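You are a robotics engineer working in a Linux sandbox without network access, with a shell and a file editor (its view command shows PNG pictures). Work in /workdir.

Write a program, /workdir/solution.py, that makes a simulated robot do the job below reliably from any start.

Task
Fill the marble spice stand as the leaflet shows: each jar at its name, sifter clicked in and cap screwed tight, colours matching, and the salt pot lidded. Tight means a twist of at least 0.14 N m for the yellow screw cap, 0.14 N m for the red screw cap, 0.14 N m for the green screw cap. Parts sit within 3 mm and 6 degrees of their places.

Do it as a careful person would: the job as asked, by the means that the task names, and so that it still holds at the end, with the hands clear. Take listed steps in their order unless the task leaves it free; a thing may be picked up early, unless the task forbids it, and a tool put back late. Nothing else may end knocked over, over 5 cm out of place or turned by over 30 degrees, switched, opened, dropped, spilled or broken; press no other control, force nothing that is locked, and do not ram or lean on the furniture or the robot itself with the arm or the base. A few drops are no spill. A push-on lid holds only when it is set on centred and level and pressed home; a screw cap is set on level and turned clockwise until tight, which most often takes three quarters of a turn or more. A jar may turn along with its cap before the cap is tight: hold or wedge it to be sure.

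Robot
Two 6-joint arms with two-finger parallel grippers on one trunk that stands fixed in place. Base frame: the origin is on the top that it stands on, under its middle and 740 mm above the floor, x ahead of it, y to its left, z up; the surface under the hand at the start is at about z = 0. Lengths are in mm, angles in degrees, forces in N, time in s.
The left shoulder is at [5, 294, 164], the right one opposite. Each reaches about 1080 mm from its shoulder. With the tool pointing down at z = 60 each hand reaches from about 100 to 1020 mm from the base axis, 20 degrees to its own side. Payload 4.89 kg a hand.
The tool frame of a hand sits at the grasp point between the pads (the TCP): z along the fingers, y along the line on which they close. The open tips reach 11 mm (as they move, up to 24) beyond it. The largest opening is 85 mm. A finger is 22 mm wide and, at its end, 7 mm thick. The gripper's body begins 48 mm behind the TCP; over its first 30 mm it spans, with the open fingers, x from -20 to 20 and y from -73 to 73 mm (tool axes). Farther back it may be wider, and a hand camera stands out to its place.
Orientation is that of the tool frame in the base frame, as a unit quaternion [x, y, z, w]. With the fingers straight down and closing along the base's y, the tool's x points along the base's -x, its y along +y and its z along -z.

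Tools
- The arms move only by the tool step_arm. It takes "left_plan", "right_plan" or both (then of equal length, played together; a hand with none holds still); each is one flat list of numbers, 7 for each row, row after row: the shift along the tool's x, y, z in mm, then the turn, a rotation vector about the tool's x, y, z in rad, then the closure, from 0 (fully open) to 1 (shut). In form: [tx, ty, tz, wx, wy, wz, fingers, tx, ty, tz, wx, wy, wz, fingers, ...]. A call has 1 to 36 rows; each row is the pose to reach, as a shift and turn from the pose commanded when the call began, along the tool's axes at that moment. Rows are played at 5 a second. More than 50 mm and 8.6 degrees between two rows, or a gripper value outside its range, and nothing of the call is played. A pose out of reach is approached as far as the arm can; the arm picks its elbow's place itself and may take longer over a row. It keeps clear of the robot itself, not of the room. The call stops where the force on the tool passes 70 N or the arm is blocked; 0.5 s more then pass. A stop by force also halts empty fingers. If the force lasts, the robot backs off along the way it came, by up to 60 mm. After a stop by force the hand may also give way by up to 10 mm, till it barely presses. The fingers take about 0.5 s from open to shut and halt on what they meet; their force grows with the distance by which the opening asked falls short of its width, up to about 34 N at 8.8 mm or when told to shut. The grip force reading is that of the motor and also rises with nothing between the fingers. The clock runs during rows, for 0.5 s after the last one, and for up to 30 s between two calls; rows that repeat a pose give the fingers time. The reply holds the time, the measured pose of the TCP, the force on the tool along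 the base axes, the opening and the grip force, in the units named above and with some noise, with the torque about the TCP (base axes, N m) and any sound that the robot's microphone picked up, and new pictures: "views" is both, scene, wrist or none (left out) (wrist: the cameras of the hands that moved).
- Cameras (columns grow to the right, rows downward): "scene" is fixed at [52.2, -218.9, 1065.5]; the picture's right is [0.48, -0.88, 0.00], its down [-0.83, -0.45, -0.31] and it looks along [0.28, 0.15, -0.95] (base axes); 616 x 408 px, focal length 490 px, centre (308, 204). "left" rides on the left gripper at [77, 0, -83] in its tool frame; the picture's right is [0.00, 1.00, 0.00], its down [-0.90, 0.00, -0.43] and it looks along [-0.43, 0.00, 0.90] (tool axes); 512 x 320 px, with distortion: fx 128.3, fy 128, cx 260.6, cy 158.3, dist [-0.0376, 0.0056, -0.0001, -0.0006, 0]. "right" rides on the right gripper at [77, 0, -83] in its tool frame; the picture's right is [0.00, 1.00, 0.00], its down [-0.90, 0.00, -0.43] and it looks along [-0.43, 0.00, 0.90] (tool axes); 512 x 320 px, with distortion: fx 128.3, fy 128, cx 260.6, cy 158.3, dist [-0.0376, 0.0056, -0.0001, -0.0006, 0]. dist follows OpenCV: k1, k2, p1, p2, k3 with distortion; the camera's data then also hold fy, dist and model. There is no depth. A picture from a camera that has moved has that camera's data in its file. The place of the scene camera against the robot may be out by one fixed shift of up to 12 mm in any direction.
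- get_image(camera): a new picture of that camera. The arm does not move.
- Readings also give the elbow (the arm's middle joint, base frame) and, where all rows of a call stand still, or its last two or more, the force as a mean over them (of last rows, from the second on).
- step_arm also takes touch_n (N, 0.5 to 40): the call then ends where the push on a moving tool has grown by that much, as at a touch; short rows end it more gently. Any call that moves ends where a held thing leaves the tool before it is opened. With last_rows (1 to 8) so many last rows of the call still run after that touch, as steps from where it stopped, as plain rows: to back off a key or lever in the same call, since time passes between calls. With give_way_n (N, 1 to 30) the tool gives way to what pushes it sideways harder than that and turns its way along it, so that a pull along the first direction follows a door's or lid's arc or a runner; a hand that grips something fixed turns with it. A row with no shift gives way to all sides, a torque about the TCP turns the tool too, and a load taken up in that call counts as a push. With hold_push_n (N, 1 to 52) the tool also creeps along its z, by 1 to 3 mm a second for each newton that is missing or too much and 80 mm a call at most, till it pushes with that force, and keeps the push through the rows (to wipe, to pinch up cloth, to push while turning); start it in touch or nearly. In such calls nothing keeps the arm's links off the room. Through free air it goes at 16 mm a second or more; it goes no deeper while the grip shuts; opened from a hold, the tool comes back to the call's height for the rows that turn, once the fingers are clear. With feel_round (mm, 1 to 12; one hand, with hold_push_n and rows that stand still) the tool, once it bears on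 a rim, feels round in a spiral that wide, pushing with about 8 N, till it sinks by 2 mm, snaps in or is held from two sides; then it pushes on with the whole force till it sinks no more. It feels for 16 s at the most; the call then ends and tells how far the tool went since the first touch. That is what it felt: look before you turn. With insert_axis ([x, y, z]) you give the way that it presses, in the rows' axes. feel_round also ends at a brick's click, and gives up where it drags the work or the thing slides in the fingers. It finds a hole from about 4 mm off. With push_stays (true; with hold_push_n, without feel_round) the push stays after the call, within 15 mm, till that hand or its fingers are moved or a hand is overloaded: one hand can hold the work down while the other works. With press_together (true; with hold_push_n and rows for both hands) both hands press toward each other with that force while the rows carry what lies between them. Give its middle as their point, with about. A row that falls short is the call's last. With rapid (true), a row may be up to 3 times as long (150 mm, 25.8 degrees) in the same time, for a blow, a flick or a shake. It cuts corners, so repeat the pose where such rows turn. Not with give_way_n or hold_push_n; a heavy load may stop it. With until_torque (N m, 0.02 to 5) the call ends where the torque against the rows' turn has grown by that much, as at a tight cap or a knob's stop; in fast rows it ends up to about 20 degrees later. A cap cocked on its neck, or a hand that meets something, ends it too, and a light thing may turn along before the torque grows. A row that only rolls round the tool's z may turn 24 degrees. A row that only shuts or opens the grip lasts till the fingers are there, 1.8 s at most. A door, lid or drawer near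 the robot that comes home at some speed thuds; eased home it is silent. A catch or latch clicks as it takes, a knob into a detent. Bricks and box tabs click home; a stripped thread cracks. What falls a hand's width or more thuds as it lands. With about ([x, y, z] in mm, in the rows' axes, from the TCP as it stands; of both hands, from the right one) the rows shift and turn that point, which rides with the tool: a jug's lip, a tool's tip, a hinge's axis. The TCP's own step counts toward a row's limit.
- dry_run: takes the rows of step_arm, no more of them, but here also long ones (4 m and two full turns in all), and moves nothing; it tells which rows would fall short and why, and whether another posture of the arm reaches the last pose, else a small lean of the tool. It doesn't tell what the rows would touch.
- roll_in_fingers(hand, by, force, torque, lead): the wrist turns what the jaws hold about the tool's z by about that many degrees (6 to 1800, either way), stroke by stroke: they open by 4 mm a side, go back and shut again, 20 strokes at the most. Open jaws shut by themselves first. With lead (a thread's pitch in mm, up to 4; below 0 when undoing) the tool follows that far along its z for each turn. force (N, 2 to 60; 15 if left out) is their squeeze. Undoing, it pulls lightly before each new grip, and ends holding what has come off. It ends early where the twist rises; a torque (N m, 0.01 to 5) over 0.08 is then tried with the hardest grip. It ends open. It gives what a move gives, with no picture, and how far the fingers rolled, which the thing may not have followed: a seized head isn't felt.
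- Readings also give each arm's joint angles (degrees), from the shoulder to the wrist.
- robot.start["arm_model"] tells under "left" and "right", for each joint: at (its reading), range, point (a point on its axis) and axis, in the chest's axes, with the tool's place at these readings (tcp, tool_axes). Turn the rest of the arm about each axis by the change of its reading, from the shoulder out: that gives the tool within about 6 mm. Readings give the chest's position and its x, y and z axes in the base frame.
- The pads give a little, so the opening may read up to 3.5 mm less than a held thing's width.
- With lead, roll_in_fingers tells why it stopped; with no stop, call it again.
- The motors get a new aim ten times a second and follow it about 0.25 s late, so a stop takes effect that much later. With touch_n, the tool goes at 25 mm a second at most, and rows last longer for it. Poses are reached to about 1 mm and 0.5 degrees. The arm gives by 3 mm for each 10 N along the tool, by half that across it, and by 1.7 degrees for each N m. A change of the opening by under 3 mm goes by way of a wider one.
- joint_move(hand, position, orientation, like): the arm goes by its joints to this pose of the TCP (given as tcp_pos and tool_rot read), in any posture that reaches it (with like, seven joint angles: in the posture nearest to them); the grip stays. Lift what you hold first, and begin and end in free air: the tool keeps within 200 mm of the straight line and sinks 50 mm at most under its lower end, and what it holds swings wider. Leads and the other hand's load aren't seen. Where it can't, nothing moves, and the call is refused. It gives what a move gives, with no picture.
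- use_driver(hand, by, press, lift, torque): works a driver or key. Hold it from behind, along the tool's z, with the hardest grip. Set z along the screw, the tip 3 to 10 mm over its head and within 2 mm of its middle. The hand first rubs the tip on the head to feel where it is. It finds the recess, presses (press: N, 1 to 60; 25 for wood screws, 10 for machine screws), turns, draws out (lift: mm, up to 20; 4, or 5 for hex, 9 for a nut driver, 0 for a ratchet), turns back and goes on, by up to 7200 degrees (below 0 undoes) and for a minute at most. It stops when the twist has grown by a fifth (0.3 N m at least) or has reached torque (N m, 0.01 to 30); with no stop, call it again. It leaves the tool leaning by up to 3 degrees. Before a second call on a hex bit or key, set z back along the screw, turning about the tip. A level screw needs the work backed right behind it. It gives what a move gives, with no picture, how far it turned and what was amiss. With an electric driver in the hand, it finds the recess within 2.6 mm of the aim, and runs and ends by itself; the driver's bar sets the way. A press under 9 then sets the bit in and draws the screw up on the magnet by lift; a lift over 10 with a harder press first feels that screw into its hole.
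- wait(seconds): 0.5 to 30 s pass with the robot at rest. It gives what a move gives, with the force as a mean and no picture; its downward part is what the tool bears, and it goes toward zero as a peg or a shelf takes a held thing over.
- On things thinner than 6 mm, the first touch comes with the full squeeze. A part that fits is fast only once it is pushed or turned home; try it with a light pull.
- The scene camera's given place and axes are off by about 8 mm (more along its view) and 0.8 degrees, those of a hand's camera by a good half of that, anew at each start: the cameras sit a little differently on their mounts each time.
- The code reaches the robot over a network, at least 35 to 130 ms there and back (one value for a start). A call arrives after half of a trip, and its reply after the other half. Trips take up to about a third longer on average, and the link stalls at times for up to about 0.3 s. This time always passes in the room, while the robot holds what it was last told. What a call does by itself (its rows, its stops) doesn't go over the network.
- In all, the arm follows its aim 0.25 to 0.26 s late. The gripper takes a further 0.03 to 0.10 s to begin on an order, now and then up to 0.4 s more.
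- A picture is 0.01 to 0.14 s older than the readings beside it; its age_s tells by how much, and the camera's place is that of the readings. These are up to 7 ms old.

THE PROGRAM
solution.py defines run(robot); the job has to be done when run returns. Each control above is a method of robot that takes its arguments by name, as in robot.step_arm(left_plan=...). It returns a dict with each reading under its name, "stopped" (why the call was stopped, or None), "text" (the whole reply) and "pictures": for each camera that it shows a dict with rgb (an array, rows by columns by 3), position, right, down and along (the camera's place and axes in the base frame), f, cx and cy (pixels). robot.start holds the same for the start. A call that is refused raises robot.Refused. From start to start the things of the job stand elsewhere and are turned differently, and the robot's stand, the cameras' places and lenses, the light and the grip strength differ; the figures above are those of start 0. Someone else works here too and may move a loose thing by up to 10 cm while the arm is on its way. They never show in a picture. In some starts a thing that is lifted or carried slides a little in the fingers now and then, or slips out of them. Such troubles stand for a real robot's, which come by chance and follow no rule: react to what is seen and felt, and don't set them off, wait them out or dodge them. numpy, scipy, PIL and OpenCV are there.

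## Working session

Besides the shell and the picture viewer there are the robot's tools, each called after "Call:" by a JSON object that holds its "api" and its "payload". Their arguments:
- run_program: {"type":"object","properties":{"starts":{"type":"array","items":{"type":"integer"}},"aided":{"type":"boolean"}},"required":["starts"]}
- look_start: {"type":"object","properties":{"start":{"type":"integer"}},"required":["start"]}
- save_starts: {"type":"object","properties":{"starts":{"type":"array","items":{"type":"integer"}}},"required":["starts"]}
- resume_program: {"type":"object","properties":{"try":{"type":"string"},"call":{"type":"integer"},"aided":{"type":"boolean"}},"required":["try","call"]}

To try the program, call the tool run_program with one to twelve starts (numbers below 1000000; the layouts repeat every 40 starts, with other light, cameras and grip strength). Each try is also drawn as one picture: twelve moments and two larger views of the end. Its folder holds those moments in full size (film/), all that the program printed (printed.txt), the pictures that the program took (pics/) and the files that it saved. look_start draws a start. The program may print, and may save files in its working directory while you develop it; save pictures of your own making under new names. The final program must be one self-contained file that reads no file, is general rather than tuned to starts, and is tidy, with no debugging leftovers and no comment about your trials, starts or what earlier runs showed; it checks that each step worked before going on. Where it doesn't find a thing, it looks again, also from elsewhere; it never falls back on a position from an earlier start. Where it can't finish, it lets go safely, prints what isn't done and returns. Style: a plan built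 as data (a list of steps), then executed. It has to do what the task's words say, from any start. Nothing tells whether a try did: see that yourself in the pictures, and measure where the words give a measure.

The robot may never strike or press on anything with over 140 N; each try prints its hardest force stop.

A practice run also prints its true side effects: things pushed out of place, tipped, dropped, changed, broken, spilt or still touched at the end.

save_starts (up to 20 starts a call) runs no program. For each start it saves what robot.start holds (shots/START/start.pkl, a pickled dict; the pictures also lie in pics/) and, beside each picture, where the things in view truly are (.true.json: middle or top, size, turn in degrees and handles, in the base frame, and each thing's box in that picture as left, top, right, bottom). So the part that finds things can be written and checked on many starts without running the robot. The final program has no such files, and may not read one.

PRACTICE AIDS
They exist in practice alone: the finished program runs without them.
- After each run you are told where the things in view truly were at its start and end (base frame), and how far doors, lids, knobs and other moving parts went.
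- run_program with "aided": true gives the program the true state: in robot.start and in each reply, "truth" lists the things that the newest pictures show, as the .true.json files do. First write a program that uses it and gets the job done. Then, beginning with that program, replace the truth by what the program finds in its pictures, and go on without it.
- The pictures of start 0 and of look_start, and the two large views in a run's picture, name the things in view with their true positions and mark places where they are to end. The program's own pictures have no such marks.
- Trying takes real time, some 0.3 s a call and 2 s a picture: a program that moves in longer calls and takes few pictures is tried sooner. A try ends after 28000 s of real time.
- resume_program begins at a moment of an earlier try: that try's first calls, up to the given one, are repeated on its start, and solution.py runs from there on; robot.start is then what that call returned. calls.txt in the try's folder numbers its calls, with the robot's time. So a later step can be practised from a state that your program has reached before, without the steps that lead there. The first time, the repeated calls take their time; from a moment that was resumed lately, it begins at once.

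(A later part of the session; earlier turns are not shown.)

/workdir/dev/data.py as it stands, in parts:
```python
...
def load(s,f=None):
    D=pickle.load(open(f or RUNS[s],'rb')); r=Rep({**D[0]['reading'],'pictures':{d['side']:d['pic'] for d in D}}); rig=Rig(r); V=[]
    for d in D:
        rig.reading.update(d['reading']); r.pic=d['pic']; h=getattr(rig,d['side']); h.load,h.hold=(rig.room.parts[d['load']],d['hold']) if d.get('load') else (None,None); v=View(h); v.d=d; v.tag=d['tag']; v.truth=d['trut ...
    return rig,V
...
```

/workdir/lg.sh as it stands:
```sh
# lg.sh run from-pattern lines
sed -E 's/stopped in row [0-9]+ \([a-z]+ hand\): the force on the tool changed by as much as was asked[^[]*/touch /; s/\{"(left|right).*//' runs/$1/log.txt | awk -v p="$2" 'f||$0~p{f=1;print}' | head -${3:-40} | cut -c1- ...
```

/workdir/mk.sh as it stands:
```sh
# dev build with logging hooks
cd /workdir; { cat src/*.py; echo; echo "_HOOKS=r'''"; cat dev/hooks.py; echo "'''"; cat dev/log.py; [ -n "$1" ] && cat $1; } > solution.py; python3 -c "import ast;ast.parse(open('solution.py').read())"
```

```bash
cd /workdir && sh mk.sh
```

```text
(no output)
```

Call:
{"api": "run_program", "payload": {"starts": [435,436,437,438,439,440,441,442,443,444,445,446], "aided": true}}

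```text
start 435: the program ran to its end; ended at 2478 s after 1231 calls; force stops 0; side effects: none; picture: runs/038_start435/film.png
truly, at the start (base frame, mm): marble spice stand middle [245.0, -111.0, 20.0], turned 171.0 degrees; square turmeric jar middle [161.0, 217.0, 22.0], turned -169.0 degrees; square paprika jar middle [413.0, 295.0, 52.0], turned -22.0 degrees; square parsley jar middle [202.0, 361.0, 44.0], turned -180.0 degrees; salt pot middle [402.0, 179.0, 36.0], turned 18.0 degrees; salt pot lid middle [445.0, -332.0, 22.0], turned 165.0 degrees; yellow screw cap middle [353.0, -435.0, 18.0], turned 89.0 degrees; red sifter middle [288.0, -438.0, 13.0], turned -40.0 degrees; red screw cap middle [306.0, -298.0, 18.0], turned 105.0 degrees; green sifter middle [180.0, -233.0, 5.0], turned -63.0 degrees; green screw cap middle [310.0, -368.0, 18.0], turned -76.0 degrees; spice stand leaflet middle [607.0, -58.0, 133.0], turned -90.0 degrees; grey cap board middle [354.0, -365.0, 4.0], turned -91.0 degrees; beige jar board middle [340.0, 202.0, 4.0], turned -90.0 degrees
truly, at the end (base frame, mm): marble spice stand middle [245.0, -111.0, 20.0], turned 171.0 degrees; square turmeric jar middle [355.0, -128.0, 58.0], turned -99.0 degrees; square paprika jar middle [281.0, -118.0, 58.0], turned -9.0 degrees; square parsley jar middle [207.0, -105.0, 58.0], turned 81.0 degrees; salt pot middle [402.0, 179.0, 36.0], turned 18.0 degrees; salt pot lid middle [445.0, -332.0, 22.0], turned 165.0 degrees; yellow screw cap middle [353.0, -435.0, 18.0], turned 89.0 degrees; red sifter middle [281.0, -118.0, 100.0], turned -17.0 degrees; red screw cap middle [306.0, -298.0, 18.0], turned 105.0 degrees; green sifter middle [207.0, -105.0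, 100.0], turned -59.0 degrees; green screw cap middle [310.0, -368.0, 18.0], turned -76.0 degrees; grey cap board middle [354.0, -365.0, 4.0], turned -91.0 degrees; whiting steak middle [592.0, 424.0, 17.0], turned 95.0 degrees; whiting steak middle [591.0, 483.0, 17.0], turned -102.0 degrees; whiting steak middle [592.0, 359.0, 17.0], turned -84.0 degrees; whiting dish middle [620.0, 422.0, 6.0], turned -90.0 degrees
yellow sifter: the yellow sifter is not where it was
yellow sifter: the yellow sifter is not to be found
yellow sifter: the yellow sifter is not to be found
yellow sifter: the yellow sifter is not to be found
yellow sifter: the yellow sifter is not to be found
yellow sifter: the yellow sifter is not to be found
the later steps cannot be taken
Not done: yellow sifter, yellow cap, red cap, green cap, salt pot, salt pot lid

start 436: the program ran to its end; ended at 935 s after 490 calls; force stops 0; side effects: none; picture: runs/038_start436/film.png
truly, at the start (base frame, mm): marble spice stand middle [343.0, -67.0, 20.0], turned 3.0 degrees; square turmeric jar middle [157.0, 87.0, 44.0], turned -107.0 degrees; square paprika jar middle [485.0, 265.0, 44.0], turned 103.0 degrees; square parsley jar middle [311.0, 246.0, 52.0], turned 160.0 degrees; salt pot middle [398.0, 130.0, 36.0], turned 14.0 degrees; salt pot lid middle [451.0, -369.0, 22.0], turned -168.0 degrees; yellow sifter middle [263.0, -365.0, 13.0], turned -32.0 degrees; yellow screw cap middle [182.0, -496.0, 10.0], turned 126.0 degrees; red sifter middle [177.0, -314.0, 5.0], turned -20.0 degrees; red screw cap middle [347.0, -320.0, 18.0], turned 91.0 degrees; green sifter middle [242.0, -293.0, 13.0], turned 77.0 degrees; green screw cap middle [349.0, -390.0, 18.0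], turned 91.0 degrees; spice stand leaflet middle [626.0, -65.0, 133.0], turned -88.0 degrees; grey cap board middle [349.0, -390.0, 4.0], turned -89.0 degrees; whiting steak middle [592.0, 359.0, 17.0], turned -84.0 degrees; whiting steak middle [648.0, 362.0, 17.0], turned 98.0 degrees
truly, at the end (base frame, mm): marble spice stand middle [343.0, -67.0, 20.0], turned 3.0 degrees; square turmeric jar middle [231.0, -73.0, 58.0], turned -86.0 degrees; square paprika jar middle [306.0, -69.0, 58.0], turned 93.0 degrees; square parsley jar middle [381.0, -65.0, 58.0], turned 92.0 degrees; salt pot middle [455.0, -60.0, 42.0], turned 29.0 degrees; salt pot lid middle [454.0, -61.0, 75.0], turned -129.0 degrees; yellow screw cap middle [231.0, -73.0, 100.0], turned 22.0 degrees; red screw cap middle [306.0, -69.0, 100.0], turned -53.0 degrees; green screw cap middle [381.0, -65.0, 100.0], turned -89.0 degrees; grey cap board middle [349.0, -390.0, 4.0], turned -89.0 degrees; whiting steak middle [592.0, 424.0, 17.0], turned 95.0 degrees; whiting steak middle [592.0, 359.0, 17.0], turned -84.0 degrees; whiting steak middle [591.0, 483.0, 17.0], turned -102.0 degrees; whiting dish middle [620.0, 422.0, 6.0], turned -90.0 degrees; whiting steak middle [647.0, 421.0, 17.0], turned -98.0 degrees; whiting steak middle [648.0, 362.0, 17.0], turned 98.0 degrees
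The spice stand is filled.

start 437: the program ran to its end; ended at 943 s after 493 calls; force stops 0; side effects: none; picture: runs/038_start437/film.png
truly, at the start (base frame, mm): marble spice stand middle [337.0, 25.0, 20.0], turned -92.0 degrees; square turmeric jar middle [196.0, 133.0, 44.0], turned 90.0 degrees; square paprika jar middle [507.0, 332.0, 22.0], turned -14.0 degrees; square parsley jar middle [289.0, 305.0, 52.0], turned 174.0 degrees; salt pot middle [433.0, 136.0, 28.0], turned 55.0 degrees; salt pot lid middle [446.0, -246.0, 22.0], turned -120.0 degrees; yellow sifter middle [201.0, -276.0, 5.0], turned 1.0 degrees; yellow screw cap middle [360.0, -400.0, 15.0], turned -83.0 degrees; red screw cap middle [348.0, -180.0, 18.0], turned -10.0 degrees; green sifter middle [182.0, -104.0, 5.0], turned 125.0 degrees; green screw cap middle [358.0, -301.0, 18.0], turned -149.0 degrees; whiting steak middle [648.0, 462.0, 17.0], turned 98.0 degrees; whiting steak middle [592.0, 459.0, 17.0], turned -84.0 degrees; spice stand leaflet middle [614.0, -3.0, 133.0], turned -89.0 degrees; whiting steak middle [647.0, 521.0, 17.0], turned -98.0 degrees; whiting steak middle [592.0, 524.0, 17.0], turned 95.0 degrees
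truly, at the end (base frame, mm): marble spice stand middle [337.0, 25.0, 20.0], turned -92.0 degrees; square turmeric jar middle [342.0, 137.0, 58.0], turned 177.0 degrees; square paprika jar middle [339.0, 62.0, 58.0], turned 87.0 degrees; square parsley jar middle [336.0, -13.0, 58.0], turned 88.0 degrees; salt pot middle [333.0, -87.0, 42.0], turned 25.0 degrees; salt pot lid middle [333.0, -86.0, 75.0], turned -82.0 degrees; yellow screw cap middle [342.0, 137.0, 100.0], turned -123.0 degrees; red screw cap middle [339.0, 62.0, 100.0], turned 155.0 degrees; green screw cap middle [336.0, -13.0, 100.0], turned 74.0 degrees; whiting steak middle [592.0, 459.0, 17.0], turned -84.0 degrees; beige jar board middle [326.0, 325.0, 4.0], turned -92.0 degrees; grey cap board middle [361.0, -276.0, 4.0], turned -83.0 degrees; whiting steak middle [592.0, 524.0, 17.0], turned 95.0 degrees; whiting steak middle [648.0, 462.0, 17.0], turned 98.0 degrees; whiting steak middle [591.0, 583.0, 17.0], turned -102.0 degrees; whiting dish middle [620.0, 522.0, 6.0], turned -90.0 degrees
yellow sifter: the yellow sifter is not where it was
The spice stand is filled.

start 438: the program ran to its end; ended at 956 s after 495 calls; force stops 0; side effects: none; picture: runs/038_start438/film.png
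truly, at the start (base frame, mm): marble spice stand middle [304.0, -20.0, 20.0], turned -94.0 degrees; square turmeric jar middle [172.0, 93.0, 44.0], turned -69.0 degrees; square paprika jar middle [451.0, 196.0, 33.0], turned 154.0 degrees; square parsley jar middle [302.0, 331.0, 52.0], turned -87.0 degrees; salt pot middle [409.0, 78.0, 28.0], turned -101.0 degrees; salt pot lid middle [463.0, -306.0, 14.0], turned 163.0 degrees; yellow sifter middle [216.0, -366.0, 13.0], turned 155.0 degrees; yellow screw cap middle [321.0, -404.0, 18.0], turned 168.0 degrees; red sifter middle [245.0, -444.0, 13.0], turned -83.0 degrees; red screw cap middle [276.0, -264.0, 18.0], turned 91.0 degrees; green sifter middle [198.0, -266.0, 13.0], turned 91.0 degrees; green screw cap middle [277.0, -334.0, 18.0], turned 91.0 degrees; spice stand leaflet middle [568.0, -14.0, 133.0], turned -93.0 degrees; whiting steak middle [542.0, 409.0, 17.0], turned -84.0 degrees; whiting steak middle [598.0, 411.0, 17.0], turned 98.0 degrees; beige jar board middle [309.0, 273.0, 4.0], turned -100.0 degrees
truly, at the end (base frame, mm): marble spice stand middle [304.0, -20.0, 20.0], turned -94.0 degrees; square turmeric jar middle [312.0, 92.0, 58.0], turned -94.0 degrees; square paprika jar middle [307.0, 17.0, 58.0], turned 84.0 degrees; square parsley jar middle [301.0, -58.0, 58.0], turned 175.0 degrees; salt pot middle [295.0, -131.0, 42.0], turned -114.0 degrees; salt pot lid middle [295.0, -131.0, 75.0], turned -153.0 degrees; yellow screw cap middle [312.0, 92.0, 100.0], turned 34.0 degrees; red screw cap middle [307.0, 17.0, 100.0], turned -76.0 degrees; green screw cap middle [301.0, -58.0, 100.0], turned -39.0 degrees; whiting steak middle [542.0, 409.0, 17.0], turned -84.0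 degrees; whiting steak middle [542.0, 473.0, 17.0], turned 95.0 degrees; whiting steak middle [541.0, 533.0, 17.0], turned -102.0 degrees; whiting steak middle [598.0, 411.0, 17.0], turned 98.0 degrees; whiting dish middle [570.0, 472.0, 6.0], turned -90.0 degrees; whiting steak middle [597.0, 471.0, 17.0], turned -98.0 degrees; whiting steak middle [599.0, 535.0, 17.0], turned 80.0 degrees
The spice stand is filled.

start 439: the program ran to its end; ended at 946 s after 480 calls; force stops 0; side effects: none; picture: runs/038_start439/film.png
truly, at the start (base frame, mm): marble spice stand middle [303.0, 34.0, 20.0], turned -93.0 degrees; square turmeric jar middle [258.0, 314.0, 52.0], turned -179.0 degrees; square paprika jar middle [525.0, 328.0, 44.0], turned 178.0 degrees; square parsley jar middle [189.0, 327.0, 30.0], turned 102.0 degrees; salt pot middle [388.0, 286.0, 36.0], turned 3.0 degrees; salt pot lid middle [398.0, -258.0, 22.0], turned -69.0 degrees; yellow sifter middle [181.0, -258.0, 13.0], turned -96.0 degrees; yellow screw cap middle [273.0, -395.0, 18.0], turned -113.0 degrees; red sifter middle [205.0, -399.0, 13.0], turned -16.0 degrees; red screw cap middle [295.0, -227.0, 18.0], turned 91.0 degrees; green sifter middle [31.0, -128.0, 5.0], turned 150.0 degrees; green screw cap middle [296.0, -297.0, 18.0], turned 91.0 degrees; spice stand leaflet middle [573.0, 27.0, 133.0], turned -89.0 degrees; whiting steak middle [598.0, 462.0, 17.0], turned 98.0 degrees; whiting steak middle [542.0, 459.0, 17.0], turned -84.0 degrees; grey cap board middle [296.0, -297.0, 4.0], turned -89.0 degrees
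truly, at the end (base frame, mm): marble spice stand middle [303.0, 34.0, 20.0], turned -93.0 degrees; square turmeric jar middle [309.0, 146.0, 58.0], turned -93.0 degrees; square paprika jar middle [305.0, 71.0, 58.0], turned 86.0 degrees; square parsley jar middle [301.0, -4.0, 58.0], turned -94.0 degrees; salt pot middle [297.0, -78.0, 42.0], turned -39.0 degrees; salt pot lid middle [298.0, -79.0, 75.0], turned -37.0 degrees; yellow screw cap middle [309.0, 146.0, 100.0], turned -163.0 degrees; red screw cap middle [305.0, 71.0, 100.0], turned -65.0 degrees; green screw cap middle [301.0, -4.0, 100.0], turned -88.0 degrees; whiting steak middle [542.0, 459.0, 17.0], turned -84.0 degrees; whiting steak middle [542.0, 524.0, 17.0], turned 95.0 degrees; whiting steak middle [598.0, 462.0, 17.0], turned 98.0 degrees; whiting steak middle [597.0, 521.0, 17.0], turned -98.0 degrees; whiting dish middle [570.0, 522.0, 6.0], turned -90.0 degrees; whiting steak middle [541.0, 583.0, 17.0], turned -102.0 degrees; beige jar board middle [293.0, 305.0, 4.0], turned -88.0 degrees
The spice stand is filled.

start 440: the program ran to its end; ended at 944 s after 482 calls; force stops 0; side effects: none; picture: runs/038_start440/film.png
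truly, at the start (base frame, mm): marble spice stand middle [336.0, -64.0, 20.0], turned -90.0 degrees; square turmeric jar middle [223.0, 188.0, 52.0], turned 41.0 degrees; square paprika jar middle [407.0, 250.0, 52.0], turned -96.0 degrees; square parsley jar middle [351.0, 338.0, 44.0], turned 156.0 degrees; salt pot middle [423.0, 104.0, 32.0], turned -140.0 degrees; salt pot lid middle [471.0, -383.0, 22.0], turned 53.0 degrees; yellow sifter middle [189.0, -426.0, 5.0], turned -175.0 degrees; yellow screw cap middle [393.0, -456.0, 18.0], turned 105.0 degrees; red sifter middle [304.0, -458.0, 13.0], turned 103.0 degrees; red screw cap middle [365.0, -302.0, 18.0], turned 111.0 degrees; green sifter middle [246.0, -289.0, 13.0], turned 143.0 degrees; green screw cap middle [365.0, -372.0, 18.0], turned 103.0 degrees; spice stand leaflet middle [634.0, -93.0, 133.0], turned -90.0 degrees; grey cap board middle [365.0, -372.0, 4.0], turned -77.0 degrees; beige jar board middle [331.0, 210.0, 4.0], turned -85.0 degrees
truly, at the end (base frame, mm): marble spice stand middle [336.0, -64.0, 20.0], turned -90.0 degrees; square turmeric jar middle [335.0, 48.0, 58.0], turned -90.0 degrees; square paprika jar middle [336.0, -27.0, 58.0], turned -179.0 degrees; square parsley jar middle [336.0, -102.0, 58.0], turned 90.0 degrees; salt pot middle [336.0, -177.0, 42.0], turned -84.0 degrees; salt pot lid middle [336.0, -177.0, 75.0], turned 83.0 degrees; yellow screw cap middle [335.0, 48.0, 100.0], turned -11.0 degrees; red screw cap middle [336.0, -27.0, 100.0], turned -33.0 degrees; green screw cap middle [336.0, -102.0, 100.0], turned -76.0 degrees; grey cap board middle [365.0, -372.0, 4.0], turned -77.0 degrees; whiting steak middle [592.0, 424.0, 17.0], turned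 95.0 degrees; whiting steak middle [592.0, 359.0, 17.0], turned -84.0 degrees; whiting steak middle [591.0, 483.0, 17.0], turned -102.0 degrees; whiting dish middle [620.0, 422.0, 6.0], turned -90.0 degrees; whiting steak middle [647.0, 421.0, 17.0], turned -98.0 degrees; whiting steak middle [648.0, 362.0, 17.0], turned 98.0 degrees
turmeric jar: the turmeric jar has left the fingers
turmeric jar: the turmeric jar has left the fingers
The spice stand is filled.

start 441: the program ran to its end; ended at 853 s after 436 calls; force stops 0; side effects: none; picture: runs/038_start441/film.png
truly, at the start (base frame, mm): marble spice stand middle [339.0, 33.0, 20.0], turned 45.0 degrees; square turmeric jar middle [266.0, 243.0, 52.0], turned -72.0 degrees; square paprika jar middle [433.0, 356.0, 52.0], turned 149.0 degrees; square parsley jar middle [189.0, 351.0, 44.0], turned -151.0 degrees; salt pot middle [401.0, 287.0, 36.0], turned 95.0 degrees; salt pot lid middle [465.0, -222.0, 14.0], turned 94.0 degrees; yellow sifter middle [187.0, -294.0, 10.0], turned 121.0 degrees; yellow screw cap middle [382.0, -375.0, 18.0], turned 125.0 degrees; red sifter middle [246.0, -340.0, 13.0], turned 36.0 degrees; red screw cap middle [348.0, -156.0, 18.0], turned 40.0 degrees; green sifter middle [214.0, -192.0, 13.0], turned -75.0 degrees; green screw cap middle [334.0, -290.0, 18.0], turned -42.0 degrees; whiting steak middle [592.0, 459.0, 17.0], turned -84.0 degrees; whiting steak middle [648.0, 462.0, 17.0], turned 98.0 degrees; spice stand leaflet middle [603.0, 35.0, 133.0], turned -90.0 degrees; whiting steak middle [592.0, 524.0, 17.0], turned 95.0 degrees
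truly, at the end (base frame, mm): marble spice stand middle [339.0, 33.0, 20.0], turned 45.0 degrees; square turmeric jar middle [259.0, -46.0, 58.0], turned -45.0 degrees; square paprika jar middle [312.0, 7.0, 58.0], turned -46.0 degrees; square parsley jar middle [366.0, 59.0, 58.0], turned -133.0 degrees; salt pot middle [419.0, 113.0, 42.0], turned 137.0 degrees; salt pot lid middle [419.0, 113.0, 75.0], turned 126.0 degrees; yellow screw cap middle [259.0, -46.0, 100.0], turned 4.0 degrees; red screw cap middle [312.0, 7.0, 100.0], turned -128.0 degrees; green screw cap middle [366.0, 59.0, 100.0], turned 179.0 degrees; whiting steak middle [592.0, 459.0, 17.0], turned -84.0 degrees; beige jar board middle [356.0, 294.0, 4.0], turned -90.0 degrees; whiting steak middle [592.0, 524.0, 17.0], turned 95.0 degrees; grey cap board middle [320.0, -262.0, 4.0], turned -98.0 degrees; whiting steak middle [591.0, 583.0, 17.0], turned -102.0 degrees; whiting dish middle [620.0, 522.0, 6.0], turned -90.0 degrees; whiting steak middle [647.0, 521.0, 17.0], turned -98.0 degrees
The spice stand is filled.

start 442: the program ran to its end; ended at 1003 s after 549 calls; force stops 0; side effects: none; picture: runs/038_start442/film.png
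truly, at the start (base frame, mm): marble spice stand middle [352.0, 121.0, 20.0], turned -94.0 degrees; square turmeric jar middle [220.0, 358.0, 52.0], turned 103.0 degrees; square paprika jar middle [415.0, 552.0, 47.0], turned -32.0 degrees; salt pot middle [419.0, 347.0, 36.0], turned 116.0 degrees; salt pot lid middle [433.0, -219.0, 22.0], turned -42.0 degrees; yellow sifter middle [161.0, -198.0, 5.0], turned -57.0 degrees; yellow screw cap middle [249.0, -299.0, 14.0], turned -102.0 degrees; red sifter middle [123.0, -313.0, 5.0], turned 65.0 degrees; red screw cap middle [328.0, -92.0, 18.0], turned -104.0 degrees; green sifter middle [157.0, -95.0, 5.0], turned -123.0 degrees; green screw cap middle [331.0, -174.0, 18.0], turned -123.0 degrees; spice stand leaflet middle [601.0, 152.0, 133.0], turned -92.0 degrees; whiting steak middle [592.0, 559.0, 17.0], turned -84.0 degrees; whiting steak middle [648.0, 561.0, 17.0], turned 98.0 degrees; whiting steak middle [592.0, 623.0, 17.0], turned 95.0 degrees; whiting steak middle [647.0, 621.0, 17.0], turned -98.0 degrees
truly, at the end (base frame, mm): marble spice stand middle [352.0, 121.0, 20.0], turned -94.0 degrees; square turmeric jar middle [360.0, 233.0, 58.0], turned 86.0 degrees; square paprika jar middle [355.0, 159.0, 58.0], turned 175.0 degrees; square parsley jar middle [349.0, 84.0, 58.0], turned -4.0 degrees; salt pot middle [345.0, 10.0, 42.0], turned 68.0 degrees; salt pot lid middle [346.0, 10.0, 75.0], turned -18.0 degrees; yellow screw cap middle [360.0, 233.0, 100.0], turned 150.0 degrees; red screw cap middle [355.0, 159.0, 100.0], turned 86.0 degrees; green screw cap middle [349.0, 84.0, 100.0], turned 78.0 degrees; beige jar board middle [331.0, 429.0, 4.0], turned -93.0 degrees; whiting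 steak middle [592.0, 559.0, 17.0], turned -84.0 degrees; spice stand leaflet middle [601.0, 152.0, 133.0], turned -92.0 degrees; grey cap board middle [340.0, -173.0, 4.0], turned -90.0 degrees; whiting dish middle [620.0, 622.0, 6.0], turned -90.0 degrees
red sifter: the red sifter is not where it was
The spice stand is filled.

start 443: the program ran to its end; ended at 928 s after 511 calls; force stops 0; side effects: none; picture: runs/038_start443/film.png
truly, at the start (base frame, mm): marble spice stand middle [287.0, -32.0, 20.0], turned 10.0 degrees; square turmeric jar middle [229.0, 153.0, 52.0], turned 82.0 degrees; square paprika jar middle [408.0, 329.0, 44.0], turned 179.0 degrees; square parsley jar middle [244.0, 295.0, 52.0], turned 7.0 degrees; salt pot middle [476.0, 188.0, 28.0], turned -101.0 degrees; salt pot lid middle [472.0, -373.0, 22.0], turned 101.0 degrees; yellow sifter middle [284.0, -364.0, 13.0], turned 62.0 degrees; yellow screw cap middle [354.0, -454.0, 18.0], turned 89.0 degrees; red screw cap middle [389.0, -299.0, 18.0], turned 45.0 degrees; green screw cap middle [364.0, -376.0, 18.0], turned 0.0 degrees; spice stand leaflet middle [623.0, -92.0, 133.0], turned -93.0 degrees; grey cap board middle [356.0, -384.0, 4.0], turned -91.0 degrees; whiting steak middle [592.0, 359.0, 17.0], turned -84.0 degrees; beige jar board middle [317.0, 221.0, 4.0], turned -110.0 degrees; whiting steak middle [648.0, 362.0, 17.0], turned 98.0 degrees; whiting steak middle [592.0, 424.0, 17.0], turned 95.0 degrees
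truly, at the end (base frame, mm): marble spice stand middle [287.0, -32.0, 20.0], turned 10.0 degrees; square turmeric jar middle [176.0, -51.0, 58.0], turned 100.0 degrees; square paprika jar middle [250.0, -39.0, 58.0], turned -170.0 degrees; square parsley jar middle [324.0, -26.0, 58.0], turned 9.0 degrees; salt pot middle [399.0, -13.0, 42.0], turned -89.0 degrees; salt pot lid middle [398.0, -13.0, 75.0], turned 66.0 degrees; yellow screw cap middle [176.0, -51.0, 100.0], turned -40.0 degrees; red screw cap middle [250.0, -39.0, 100.0], turned -81.0 degrees; green screw cap middle [324.0, -26.0, 100.0], turned -137.0 degrees; grey cap board middle [356.0, -384.0, 4.0], turned -91.0 degrees; whiting steak middle [592.0, 424.0, 17.0], turned 95.0 degrees; whiting steak middle [592.0, 359.0, 17.0], turned -84.0 degrees; whiting steak middle [591.0, 483.0, 17.0], turned -102.0 degrees; whiting dish middle [620.0, 422.0, 6.0], turned -90.0 degrees; whiting steak middle [647.0, 421.0, 17.0], turned -98.0 degrees; whiting steak middle [648.0, 362.0, 17.0], turned 98.0 degrees
salt pot lid: the salt pot lid is not centred
The spice stand is filled.

start 444: the program ran to its end; ended at 857 s after 449 calls; force stops 0; side effects: none; picture: runs/038_start444/film.png
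truly, at the start (base frame, mm): marble spice stand middle [348.0, 20.0, 20.0], turned -77.0 degrees; square turmeric jar middle [232.0, 99.0, 44.0], turned 13.0 degrees; square paprika jar middle [409.0, 292.0, 52.0], turned 72.0 degrees; square parsley jar middle [200.0, 371.0, 47.0], turned 60.0 degrees; salt pot middle [350.0, 229.0, 36.0], turned 167.0 degrees; salt pot lid middle [456.0, -252.0, 22.0], turned 79.0 degrees; yellow sifter middle [182.0, -328.0, 5.0], turned -76.0 degrees; yellow screw cap middle [402.0, -395.0, 18.0], turned 32.0 degrees; red sifter middle [241.0, -395.0, 13.0], turned 137.0 degrees; red screw cap middle [311.0, -204.0, 18.0], turned -96.0 degrees; green sifter middle [182.0, -190.0, 5.0], turned -158.0 degrees; green screw cap middle [341.0, -284.0, 18.0], turned 4.0 degrees; spice stand leaflet middle [605.0, 51.0, 133.0], turned -85.0 degrees; grey cap board middle [349.0, -286.0, 4.0], turned -89.0 degrees; beige jar board middle [334.0, 314.0, 4.0], turned -100.0 degrees; whiting steak middle [592.0, 459.0, 17.0], turned -84.0 degrees
truly, at the end (base frame, mm): marble spice stand middle [348.0, 20.0, 20.0], turned -77.0 degrees; square turmeric jar middle [322.0, 129.0, 58.0], turned 12.0 degrees; square paprika jar middle [339.0, 56.0, 58.0], turned 13.0 degrees; square parsley jar middle [356.0, -17.0, 58.0], turned 13.0 degrees; salt pot middle [375.0, -89.0, 42.0], turned 168.0 degrees; salt pot lid middle [375.0, -89.0, 75.0], turned 108.0 degrees; yellow screw cap middle [322.0, 129.0, 100.0], turned -97.0 degrees; red screw cap middle [339.0, 56.0, 100.0], turned 93.0 degrees; green screw cap middle [356.0, -17.0, 100.0], turned -147.0 degrees; whiting steak middle [592.0, 459.0, 17.0], turned -84.0 degrees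; beige jar board middle [334.0, 314.0, 4.0], turned -100.0 degrees; grey cap board middle [349.0, -286.0, 4.0], turned -89.0 degrees; whiting steak middle [592.0, 524.0, 17.0], turned 95.0 degrees; whiting steak middle [648.0, 462.0, 17.0], turned 98.0 degrees; whiting steak middle [591.0, 583.0, 17.0], turned -102.0 degrees; whiting dish middle [620.0, 522.0, 6.0], turned -90.0 degrees
The spice stand is filled.

start 445: the program ran to its end; ended at 908 s after 486 calls; force stops 0; side effects: none; picture: runs/038_start445/film.png
truly, at the start (base frame, mm): marble spice stand middle [340.0, -78.0, 20.0], turned -90.0 degrees; square turmeric jar middle [275.0, 148.0, 52.0], turned -74.0 degrees; square paprika jar middle [406.0, 268.0, 52.0], turned 32.0 degrees; square parsley jar middle [227.0, 318.0, 52.0], turned -163.0 degrees; salt pot middle [453.0, 47.0, 28.0], turned -16.0 degrees; salt pot lid middle [459.0, -413.0, 18.0], turned -52.0 degrees; yellow sifter middle [189.0, -384.0, 6.0], turned -49.0 degrees; yellow screw cap middle [310.0, -466.0, 18.0], turned 57.0 degrees; red sifter middle [210.0, -480.0, 13.0], turned -132.0 degrees; red screw cap middle [299.0, -285.0, 18.0], turned 14.0 degrees; green sifter middle [219.0, -308.0, 13.0], turned -144.0 degrees; green screw cap middle [337.0, -347.0, 18.0], turned 16.0 degrees; spice stand leaflet middle [630.0, -88.0, 133.0], turned -91.0 degrees; checked tea towel middle [146.0, -938.0, 2.0]
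truly, at the end (base frame, mm): marble spice stand middle [340.0, -78.0, 20.0], turned -90.0 degrees; square turmeric jar middle [340.0, 35.0, 58.0], turned -89.0 degrees; square paprika jar middle [340.0, -40.0, 58.0], turned 0.0 degrees; square parsley jar middle [340.0, -115.0, 58.0], turned -178.0 degrees; salt pot middle [340.0, -190.0, 42.0], turned -34.0 degrees; salt pot lid middle [340.0, -190.0, 75.0], turned 46.0 degrees; yellow screw cap middle [340.0, 35.0, 100.0], turned -45.0 degrees; red screw cap middle [340.0, -40.0, 100.0], turned -175.0 degrees; green screw cap middle [340.0, -115.0, 100.0], turned -125.0 degrees; whiting steak middle [592.0, 424.0, 17.0], turned 95.0 degrees; grey cap board middle [324.0, -378.0, 4.0], turned -87.0 degrees; whiting steak middle [592.0, 359.0, 17.0], turned -84.0 degrees; whiting steak middle [591.0, 483.0, 17.0], turned -102.0 degrees; whiting dish middle [620.0, 422.0, 6.0], turned -90.0 degrees; whiting steak middle [647.0, 421.0, 17.0], turned -98.0 degrees; whiting steak middle [648.0, 362.0, 17.0], turned 98.0 degrees
The spice stand is filled.

start 446: the program ran to its end; ended at 1026 s after 531 calls; force stops 0; side effects: none; picture: runs/038_start446/film.png
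truly, at the start (base frame, mm): marble spice stand middle [341.0, 41.0, 20.0], turned 11.0 degrees; square turmeric jar middle [143.0, 240.0, 22.0], turned -9.0 degrees; square paprika jar middle [407.0, 288.0, 52.0], turned -135.0 degrees; square parsley jar middle [223.0, 303.0, 52.0], turned -1.0 degrees; salt pot middle [363.0, 191.0, 33.0], turned -57.0 degrees; salt pot lid middle [410.0, -218.0, 22.0], turned -155.0 degrees; yellow sifter middle [157.0, -217.0, 5.0], turned 45.0 degrees; yellow screw cap middle [340.0, -343.0, 18.0], turned 90.0 degrees; red sifter middle [246.0, -389.0, 11.0], turned 53.0 degrees; red screw cap middle [430.0, -117.0, 10.0], turned 169.0 degrees; green sifter middle [259.0, -159.0, 12.0], turned 156.0 degrees; green screw cap middle [340.0, -273.0, 18.0], turned 90.0 degrees; spice stand leaflet middle [626.0, 26.0, 133.0], turned -89.0 degrees; whiting steak middle [648.0, 461.0, 17.0], turned 98.0 degrees; whiting steak middle [592.0, 459.0, 17.0], turned -84.0 degrees; whiting steak middle [647.0, 521.0, 17.0], turned -98.0 degrees
truly, at the end (base frame, mm): marble spice stand middle [341.0, 40.0, 20.0], turned 12.0 degrees; square turmeric jar middle [232.0, 18.0, 58.0], turned -169.0 degrees; square paprika jar middle [305.0, 33.0, 58.0], turned -79.0 degrees; square parsley jar middle [378.0, 48.0, 58.0], turned 12.0 degrees; salt pot middle [452.0, 63.0, 42.0], turned -5.0 degrees; salt pot lid middle [452.0, 64.0, 75.0], turned -124.0 degrees; yellow screw cap middle [232.0, 18.0, 100.0], turned -62.0 degrees; red screw cap middle [305.0, 33.0, 100.0], turned 8.0 degrees; green screw cap middle [378.0, 48.0, 100.0], turned -54.0 degrees; whiting steak middle [592.0, 459.0, 17.0], turned -84.0 degrees; whiting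 steak middle [592.0, 523.0, 17.0], turned 95.0 degrees; beige jar board middle [323.0, 295.0, 4.0], turned -83.0 degrees; grey cap board middle [340.0, -273.0, 4.0], turned -90.0 degrees; whiting steak middle [648.0, 461.0, 17.0], turned 98.0 degrees; whiting dish middle [620.0, 522.0, 6.0], turned -90.0 degrees; whiting steak middle [647.0, 521.0, 17.0], turned -98.0 degrees
The spice stand is filled.
```

```bash
cd /workdir; grep -H "LEANT" runs/038_*/log.txt | cut -c1-200; sh lg.sh 038_start435 '=== yellow sifter' 40 200; python3 - <<'E'
import pickle
D=pickle.load(open('/workdir/runs/038_start435/data.pkl','rb'))
last=None
for i,d in enumerate(D):
    t=d['truth'].get('yellow sifter')
    if t:
        c=tuple(round(x) for x in t['centre'])
        if c!=last: print(i,d['tag'],d['side'],c,{k:v for k,v in t.items() if k not in('centre',)})
        last=c
print(len(D))
E
```

```text
 408.6 #206 attempt =========== yellow sifter
 420.9 #213   inspect v58 True [  65.  -296.3    5. ] flat True err [-0.  -0.3  0. ] tilt 0.0/0
 420.9 #213   take right grip 36 open 60 lean 40 tooltilt 40 yaw 82
 431.0 #217     track_part v59 yellow sifter agreed 0.02 moved [0. 0. 0.] err [-28.   71.7   0. ] tilt 0.0/0
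 431.0 #217     TROUBLE in take : the yellow sifter is not where it was l [392.2  23.1 297.5] F [0.3 0.4 0.1] w 56.0 r [  69.4 -266.1   50.2] F [ 1.  -0.5  0.2] w 60.1
 440.2 #220 attempt =========== yellow sifter
 449.6 #226   inspect v62 False [  65.  -296.3    5. ] flat True err [-28.   71.7   0. ] tilt 0.0/0
 458.0 #232   inspect v65 False [  65.  -296.3    5. ] flat True err [-28.   71.7   0. ] tilt 0.0/0
 458.0 #232   search_around yellow sifter
 465.5 #238     adopt v68 yellow sifter score 0.38 [  92.1 -363.5    6.6] err [-0.9  4.5  1.6] tilt 31.9/0 (old)
 482.1 #245   inspect v71 False [  92.1 -363.5    6.6] flat False err [-0.9  4.5  1.6] tilt 31.9/0
 500.7 #253   inspect v74 True [  94.  -367.3    5. ] flat True err [ 1.   0.7 -0. ] tilt 0.0/0
 500.7 #253   draw_out yellow sifter
 525.8 #262     > r touch_n=5.0 | None right hand out of reach, approached as far as the arm can: row 8 (row 8: the arm would meet the robot's body; short by 5.0 mm and 0.0 degrees) [ 129.8 -340.3   2
 543.0 #272   inspect v77 False [ 122.7 -345.6    5. ] flat True err [29.7 22.4 -0. ] tilt 0.0/0
 545.9 #273   > r  | None right hand out of reach, approached as far as the arm can: row 6 (row 6: the arm would meet the robot's body; short by 4.0 mm and 2.0 degrees) [  89.2 -221.6  139.7] F [-0.2 
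 552.5 #278   inspect v80 False [ 122.7 -345.6    5. ] flat True err [29.7 22.4 -0. ] tilt 0.0/0
 552.5 #278   search_around yellow sifter
 564.3 #284     adopt v83 yellow sifter score 0.29 [  94.3 -366.9    5. ] err [1.3 1.1 0. ] tilt 0.0/0
 582.4 #291   inspect v86 False [  94.3 -366.9    5. ] flat True err [1.3 1.1 0. ] tilt 0.0/0
 603.8 #299   inspect v89 True [  94.  -367.5    5. ] flat True err [ 1.   0.5 -0. ] tilt 0.0/0
 603.8 #299   draw_out yellow sifter
 629.1 #308     > r touch_n=5.0 | None right hand out of reach, approached as far as the arm can: row 8 (row 8: the arm would meet the robot's body; short by 5.0 mm and 0.0 degrees) [ 128.  -341.6   2
 646.6 #318   inspect v92 False [ 122.7 -345.8    5. ] flat True err [29.7 22.2 -0. ] tilt 0.0/0
 656.2 #324   inspect v95 False [ 122.7 -345.8    5. ] flat True err [29.7 22.2 -0. ] tilt 0.0/0
 656.2 #324   search_around yellow sifter
 679.1 #336   inspect v101 False [ 122.7 -345.8    5. ] flat True err [29.7 22.2 -0. ] tilt 0.0/0
 688.7 #342   inspect v104 False [ 122.7 -345.8    5. ] flat True err [29.7 22.2 -0. ] tilt 0.0/0
 688.7 #342   search_everywhere yellow sifter
 748.6 #383     track_stand v124 True stand err [-0.1 -0. ] -0.3
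 787.6 #390   inspect v127 False [  94.6 -367.3    5. ] flat True err [ 1.6  0.7 -0. ] tilt 0.0/0
 809.6 #398   inspect v130 False [  94.6 -367.3    5. ] flat True err [ 1.6  0.7 -0. ] tilt 0.0/0
 809.6 #398   TROUBLE in set_on : the yellow sifter is not to be found l [  85.9 -253.8  143.6] F [ 0.1 -0.5 -0.1] w 56.0 r [ -5.5 -41.  600. ] F [ 0.2 -0.8 -0.1] w 48.4
 821.4 #400 attempt =========== yellow sifter
 840.4 #407   inspect v133 False [  94.6 -367.3    5. ] flat True err [ 1.6  0.7 -0. ] tilt 0.0/0
 862.4 #415   inspect v136 False [  94.6 -367.3    5. ] flat True err [ 1.6  0.7 -0. ] tilt 0.0/0
 862.4 #415   search_around yellow sifter
 872.0 #421     adopt v139 yellow sifter score 0.28 [  94.1 -366.6    5. ] err [1.1 1.4 0. ] tilt 0.0/0
 893.8 #429   inspect v142 False [  94.1 -366.6    5. ] flat True err [1.1 1.4 0. ] tilt 0.0/0
 915.9 #437   inspect v145 False [  94.1 -366.6    5. ] flat True err [1.1 1.4 0. ] tilt 0.0/0
2 get_bearings/survey left (65, -296, 5) {'name': 'yellow sifter', 'size': [36.0, 36.0, 10.0], 'yaw': 141.0, 'tilt': 0, 'foot_top_z': [0.0, 10.0]}
59 attempt/set_on/take right (93, -368, 5) {'name': 'yellow sifter', 'size': [36.0, 36.0, 10.0], 'yaw': 141.0, 'tilt': 0, 'foot_top_z': [0.0, 10.0]}
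317 attempt/set_on/inspect right (93, -369, 5) {'name': 'yellow sifter', 'size': [36.0, 36.0, 10.0], 'yaw': 138.0, 'tilt': 0, 'foot_top_z': [0.0, 10.0]}
454
```

```bash
cd /workdir && cat src/60_find.py
```

```text
# --------------------------------------------------------------------------------- finding things

Match = namedtuple('Match', 'score part pose flat')
# A vantage puts the camera at a bearing and radius from the thing to be seen, with the hand at a
# height and yaw.  Bearing and yaw count from the direction in which the arm reaches out.
Vantage = namedtuple('Vantage', 'bearing radius height yaw')

CLOSE_BY = [Vantage(90, 100, CRUISE, 0), Vantage(-90, 100, CRUISE, 0), Vantage(180, 80, CRUISE, 0)]
ALL_ROUND = [Vantage(120, 90, CRUISE, -60), Vantage(180, 120, 200, 0), Vantage(240, 90, CRUISE, 60)]
FROM_AFAR = [Vantage(120, 140, 220, -45), Vantage(180, 100, 240, 0), Vantage(240, 140, 220, 45)]
# Place, yaw and pitch of the left tool for a survey of the counter; the right one mirrors them.
# Toward the sides an arm's shoulder sweeps low over the counter, so the middle is seen first.
MIDDLE = [((420, 150, 260), 0, 22), ((390, 170, 250), 0, 0), ((330, 130, 230), -10, -35),
          ((300, 200, 250), -60, -30)]
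SIDES = [((420, 290, 260), 0, 22), ((390, 400, 250), 0, 0), ((300, 300, 260), -60, -20)]
OUTSKIRTS = [((470, 480, 230), 20, 10), ((400, 560, 230), 60, 0), ((440, 60, 230), -20, 20),
             ((200, 150, 230), -80, 0), ((120, 170, 250), -110, 0)]
FAIR_MATCH, GOOD_MATCH, GOOD_SUPPORT, FAINT_LIKENESS, CLEAR_LIKENESS = 0.18, 0.32, 0.55, 0.33, 0.5


def best_of(matches):
    return max(matches, key=lambda match: match.score, default=None)


def measure(views, room, part, guess):
    """The part's exact pose near guess: flat on counter or board if that fits, else as it is."""
    obstacles, shape = room.obstacles([part]), partial(part_edges, part)
    top = Z * part.kind.pieces[-1 if part.kind is not LID else 1].top

    def alike(rival, pose):
        return likeness(views, part_sketch(rival), pose[None])[0]

    def fit(pose, flat, reaches):
        pose = fit_edges(views, shape, pose, (0, 1, 5) if flat else range(6), obstacles, reaches)
        return Match(agreement(views, shape, pose, obstacles) * alike(part, pose), part, pose, flat)

    best = fit(guess, False, (4, 3, 2, 2, 1.5, 1.5))
    place, axes = apply(best.pose, top) * [1, 1, 0], level(best.pose)[:3, :3]
    over_counter = obstacles.gaps(np.r_[place + Z * BOARD_TOP, 0][None])[0] > 0
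    if over_counter and tilt_of(best.pose) < 60 and best.pose[2, 3] < BOARD_TOP + 30:
        flat = best_of(fit(make_pose(place + Z * z, axes), True, (4, 3, 2, 1.5))
                       for z in (0, BOARD_TOP))
        best = best_of([best, fit(flat.pose, False, (2, 2, 1.5, 1.5))])
        if flat.score > 0.9 * best.score or tilt_of(best.pose) < 4:
            best = flat
    rivals = [p for p in room.parts.values() if p.kind is part.kind]
    likest = max(rivals, key=lambda rival: alike(rival, best.pose))
    return best if likest is part else best._replace(score=0.0)


def overturned(views, room, match):
    """A match for the part lying upside down at the same place, scored by its underside."""
    part, obstacles = match.part, room.obstacles([match.part])
    x, y, _ = apply(match.pose, Z * part.height / 2)
    poses = (fit_edges(views, partial(part_edges, part), make_pose(place, turn(X, 180)), (0, 1),
                       obstacles) for place in ((x, y, z + part.height) for z in (0, BOARD_TOP)))
    return best_of(Match(agreement(views, partial(underside_edges, part), pose, obstacles),
                         part, pose, False) for pose in poses)


def candidates(views, room, part, near=None):
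    """Matches for the part wherever one of its clues shows."""
    obstacles, sketch, matches = room.obstacles([part]), part_sketch(part), []
    for clue in clues(part):
        for spot in spots(views, clue, obstacles, near):
            shown = best_views(views, spot, obstacles, 5)
            if len(shown) >= 2:
                pose, score = evolve(shown, sketch, resting_poses(part, clue, spot),
                                     (4, 4, 4, 8, 8, 8), Z * clue.anchor)
                if score > 0.3:
                    matches.append(measure(shown, room, part, pose))
    return matches


def adopt(match):
    match.part.pose, match.part.flat = match.pose, match.flat


def place_parts(views, room, parts):
    """Give each of the parts its best match whose place is not taken by a better one."""
    for part in parts:
        part.pose = None
    matches = [match for part in parts for match in candidates(views, room, part)]
    for match in sorted(matches, key=lambda match: -match.score):
        middle = apply(match.pose, Z * match.part.height / 2)
        if (match.part.pose is None and match.score > FAIR_MATCH
                and room.obstacles().gaps(np.r_[middle, 8][None])[0] > 0):
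            adopt(match)


def hands_by_nearness(rig, point):
    return sorted(rig.hands, key=lambda hand: hand.distance_to(point))


def viewpoints(hands, point, vantage, without):
    """Hands and poses that have point in sight, those nearest to the vantage first."""
    def cost(option):
        rank, swerve, farther, yaw, pitch = option
        return 3 * rank + abs(swerve) / 35 + farther / 50 + abs(yaw) / 60 + abs(pitch) / 25

    room = hands[0].room
    obstacles = room.obstacles([hand.load for hand in hands])
    in_between = room.obstacles([*without, *(hand.load for hand in hands)])
    around = surroundings(point, in_between)
    options = itertools.product(range(len(hands)), (0, 35, -35, 70, -70), (0, 50, 110),
                                (0, 40, -40, 80, -80, 120, -120, 180), (0, 20, -20, 45))
    for rank, swerve, farther, yaw, pitch in sorted(options, key=cost):
        hand = hands[rank]
        ahead = hand.bearing_of(point)
        eye = point + turn(Z, ahead + vantage.bearing + swerve) @ X * (vantage.radius + farther)
        axes = pointing_down(ahead + vantage.yaw + yaw, pitch)
        pose = hand.raised(make_pose((eye - axes @ CAMERA) * [1, 1, 0], axes), vantage.height)
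        posture = hand.posture_at(pose)
        if (hand.clear([posture], obstacles, 8)
                and Outlook(hand, pose, posture).sees(around, in_between).mean() > 0.8):
            yield hand, pose


def look_at(hands, point, vantage, without=()):
    """A view of point from as near to the vantage as one of the hands can get, or None."""
    for hand, pose in itertools.islice(viewpoints(hands, point, vantage, without), 8):
        if hand.reach(pose):
            return View(hand)
    return None


def look_over(hands, point, vantages, without=()):
    views = (look_at(hands, point, vantage, without) for vantage in vantages)
    return [view for view in views if view]


def survey(rig, stations):
    """A view with each hand from each of the stations that it can get to."""
    views = []
    for hand in rig.hands:
        side = -MIRROR[hand.side][1]
        for place, yaw, pitch in stations:
            pose = make_pose(np.array(place) * [1, side, 1], pointing_down(yaw * side, pitch))
            if hand.reach(pose):
                views.append(View(hand))
    return views


def place_furniture(views, room):
    """Find what must be left alone: leaflet, dish, walls and the two boards."""
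    room.leaflet = search_level(views, leaflet_sketch(), range(420, 600, 12), range(-220, 260, 15))
    room.dish = search_level(views, dish_sketch(), range(500, 700, 12), range(300, 760, 12))
    room.back_wall = search_wall(views, 0, range(620, 800, 4), range(-580, -330, 15))
    room.left_wall = search_wall(views, 1, range(540, 900, 5), range(150, 550, 20))
    for side, half in BOARD_HALVES.items():
        ys = -MIRROR[side][1] * np.arange(120, 520, 4)
        room.boards[side] = search_board(views, half, range(200, 460, 4), ys)


def get_bearings(rig):
    """Survey the counter, calibrate both cameras on the stand and find the parts."""
    room = rig.room
    for hand in rig.hands:
        hand.slide(shifted(hand.pose, Z * max(340 - hand.pose[2, 3], 0)))
        hand.slide(shifted(hand.pose, X * min(400 - hand.pose[0, 3], 0)))
    for _ in range(4):
        views = survey(rig, MIDDLE)
        place_furniture(views, room)
        room.stand, _ = search_stand(views)
        obstacles = room.obstacles(['stand'])
        for hand in rig.hands:
            views += look_over([hand], apply(room.stand, Z * STAND_TOP), ALL_ROUND, ['stand'])
            own = [view for view in views if view.side == hand.side]
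            room.stand = calibrate(hand, own, room.stand, obstacles)
        agreed = support(views, stand_edges, room.stand, obstacles) or [0]
        if np.percentile(agreed, 15) > GOOD_SUPPORT:
            place_parts(views, room, [part for part in room.parts.values() if part.kind is JAR])
            views += survey(rig, SIDES)
            place_furniture(views, room)
            place_parts(views, room, room.parts.values())
            return
        for hand in rig.hands:
            hand.mount[:] = 0
    raise Trouble('the stand is not to be found')


def review(views, room, parts):
    """Follow those of the parts that the views show to have been moved."""
    for part in parts:
        shown = best_views(views, part.middle, room.obstacles([part]), 3)
        if len(shown) >= 2 and likeness(shown, part_sketch(part), part.pose[None]) < FAINT_LIKENESS:
            match = best_of(candidates(views, room, part, part.middle))
            if match and match.score > GOOD_MATCH:
                adopt(match)


def inspect(rig, part):
    """Look the part over from close by; tells whether it is now known well enough to be gripped."""
    before = part.middle
    views = look_over(hands_by_nearness(rig, before), before, CLOSE_BY, [part])
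    if len(views) < 2:
        return False
    review(views, rig.room, [p for p in rig.room.loose_parts() if p is not part])
    match = best_of([measure(views, rig.room, part, part.pose),
                     *candidates(views, rig.room, part, before)])
    if part.tried and part.kind.name in UPSIDE_DOWN_GRIPS and match.score > 0:
        other = overturned(views, rig.room, match)
        match = other if other.score > GOOD_SUPPORT else match
    if match.score < GOOD_MATCH:
        return False
    adopt(match)
    agreed = support(views, partial(part_edges, part), part.pose, rig.room.obstacles([part]))
    return np.linalg.norm(part.middle - before) < 30 and min(agreed) > 0.4


def search_around(rig, part):
    if part.pose is not None:
        views = look_over(hands_by_nearness(rig, part.middle), part.middle, FROM_AFAR,
                          ['stand', *rig.room.parts.values()])
        match = best_of(candidates(views, rig.room, part))
        if match and match.score > FAIR_MATCH:
            adopt(match)


def search_everywhere(rig, part):
    """Survey the whole counter; a part that is not on it is next looked for on its seat."""
    views = survey(rig, MIDDLE + SIDES + OUTSKIRTS)
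    place_furniture(views, rig.room)
    if not track_stand(views, rig.room, rig.room.stand):
        locate_stand(views, rig.room)
    place_parts(views, rig.room, [p for p in rig.room.parts.values() if not p.fitted])
    if part.pose is None:
        part.pose = rig.room.seat(part)


def find(rig, part):
    """Make sure of the part's pose, searching ever wider if it is not where it was."""
    for search in (None, search_around, search_everywhere):
        if search:
            search(rig, part)
        if part.pose is not None and any(inspect(rig, part) for _ in range(2)):
            return
    raise Trouble(f'the {part.name} is not to be found')


def track_stand(views, room, guess):
    """Refine the stand's pose; tells whether the views show it about where it is guessed."""
    before = room.stand
    room.place_stand(guess)
    obstacles = room.obstacles(['stand'])
    pose = fit_edges(views, stand_edges, guess, (0, 1, 5), obstacles, (4, 3, 2, 1.5, 1.5))
    seen = all(agreement(views, shape, pose, obstacles) > GOOD_SUPPORT
               for shape in (stand_edges, stand_ends))
    room.place_stand(pose if seen else before)
    return seen


def locate_stand(views, room):
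    """Search the views for the stand; tells whether they show it."""
    pose, alike = search_stand(views)
    pose = fit_edges(views, stand_edges, pose, (0, 1, 5), None, (8, 6, 4))
    return alike > CLEAR_LIKENESS and track_stand(views, room, pose)


def find_stand(hand):
    room = hand.room
    for _ in range(3):
        views = look_over([hand], apply(room.stand, Z * STAND_TOP), FROM_AFAR,
                          ['stand', *room.parts.values()])
        if locate_stand(views, room):
            return
    raise Trouble('the stand is not to be found')


def track_part(view, room, part, pose, without=()):
    """The pose shifted over the counter till it fits the view, and the support for it there."""
    obstacles, shape = room.obstacles([part, *without]), partial(part_edges, part)
    upright = tilt_of(pose) < 1
    pose = fit_edges([view], shape, pose, (0, 1, 5) if upright else (0, 1, 2), obstacles,
                     (4, 3, 2, 1.5))
    return pose, agreement([view], shape, pose, obstacles)
```

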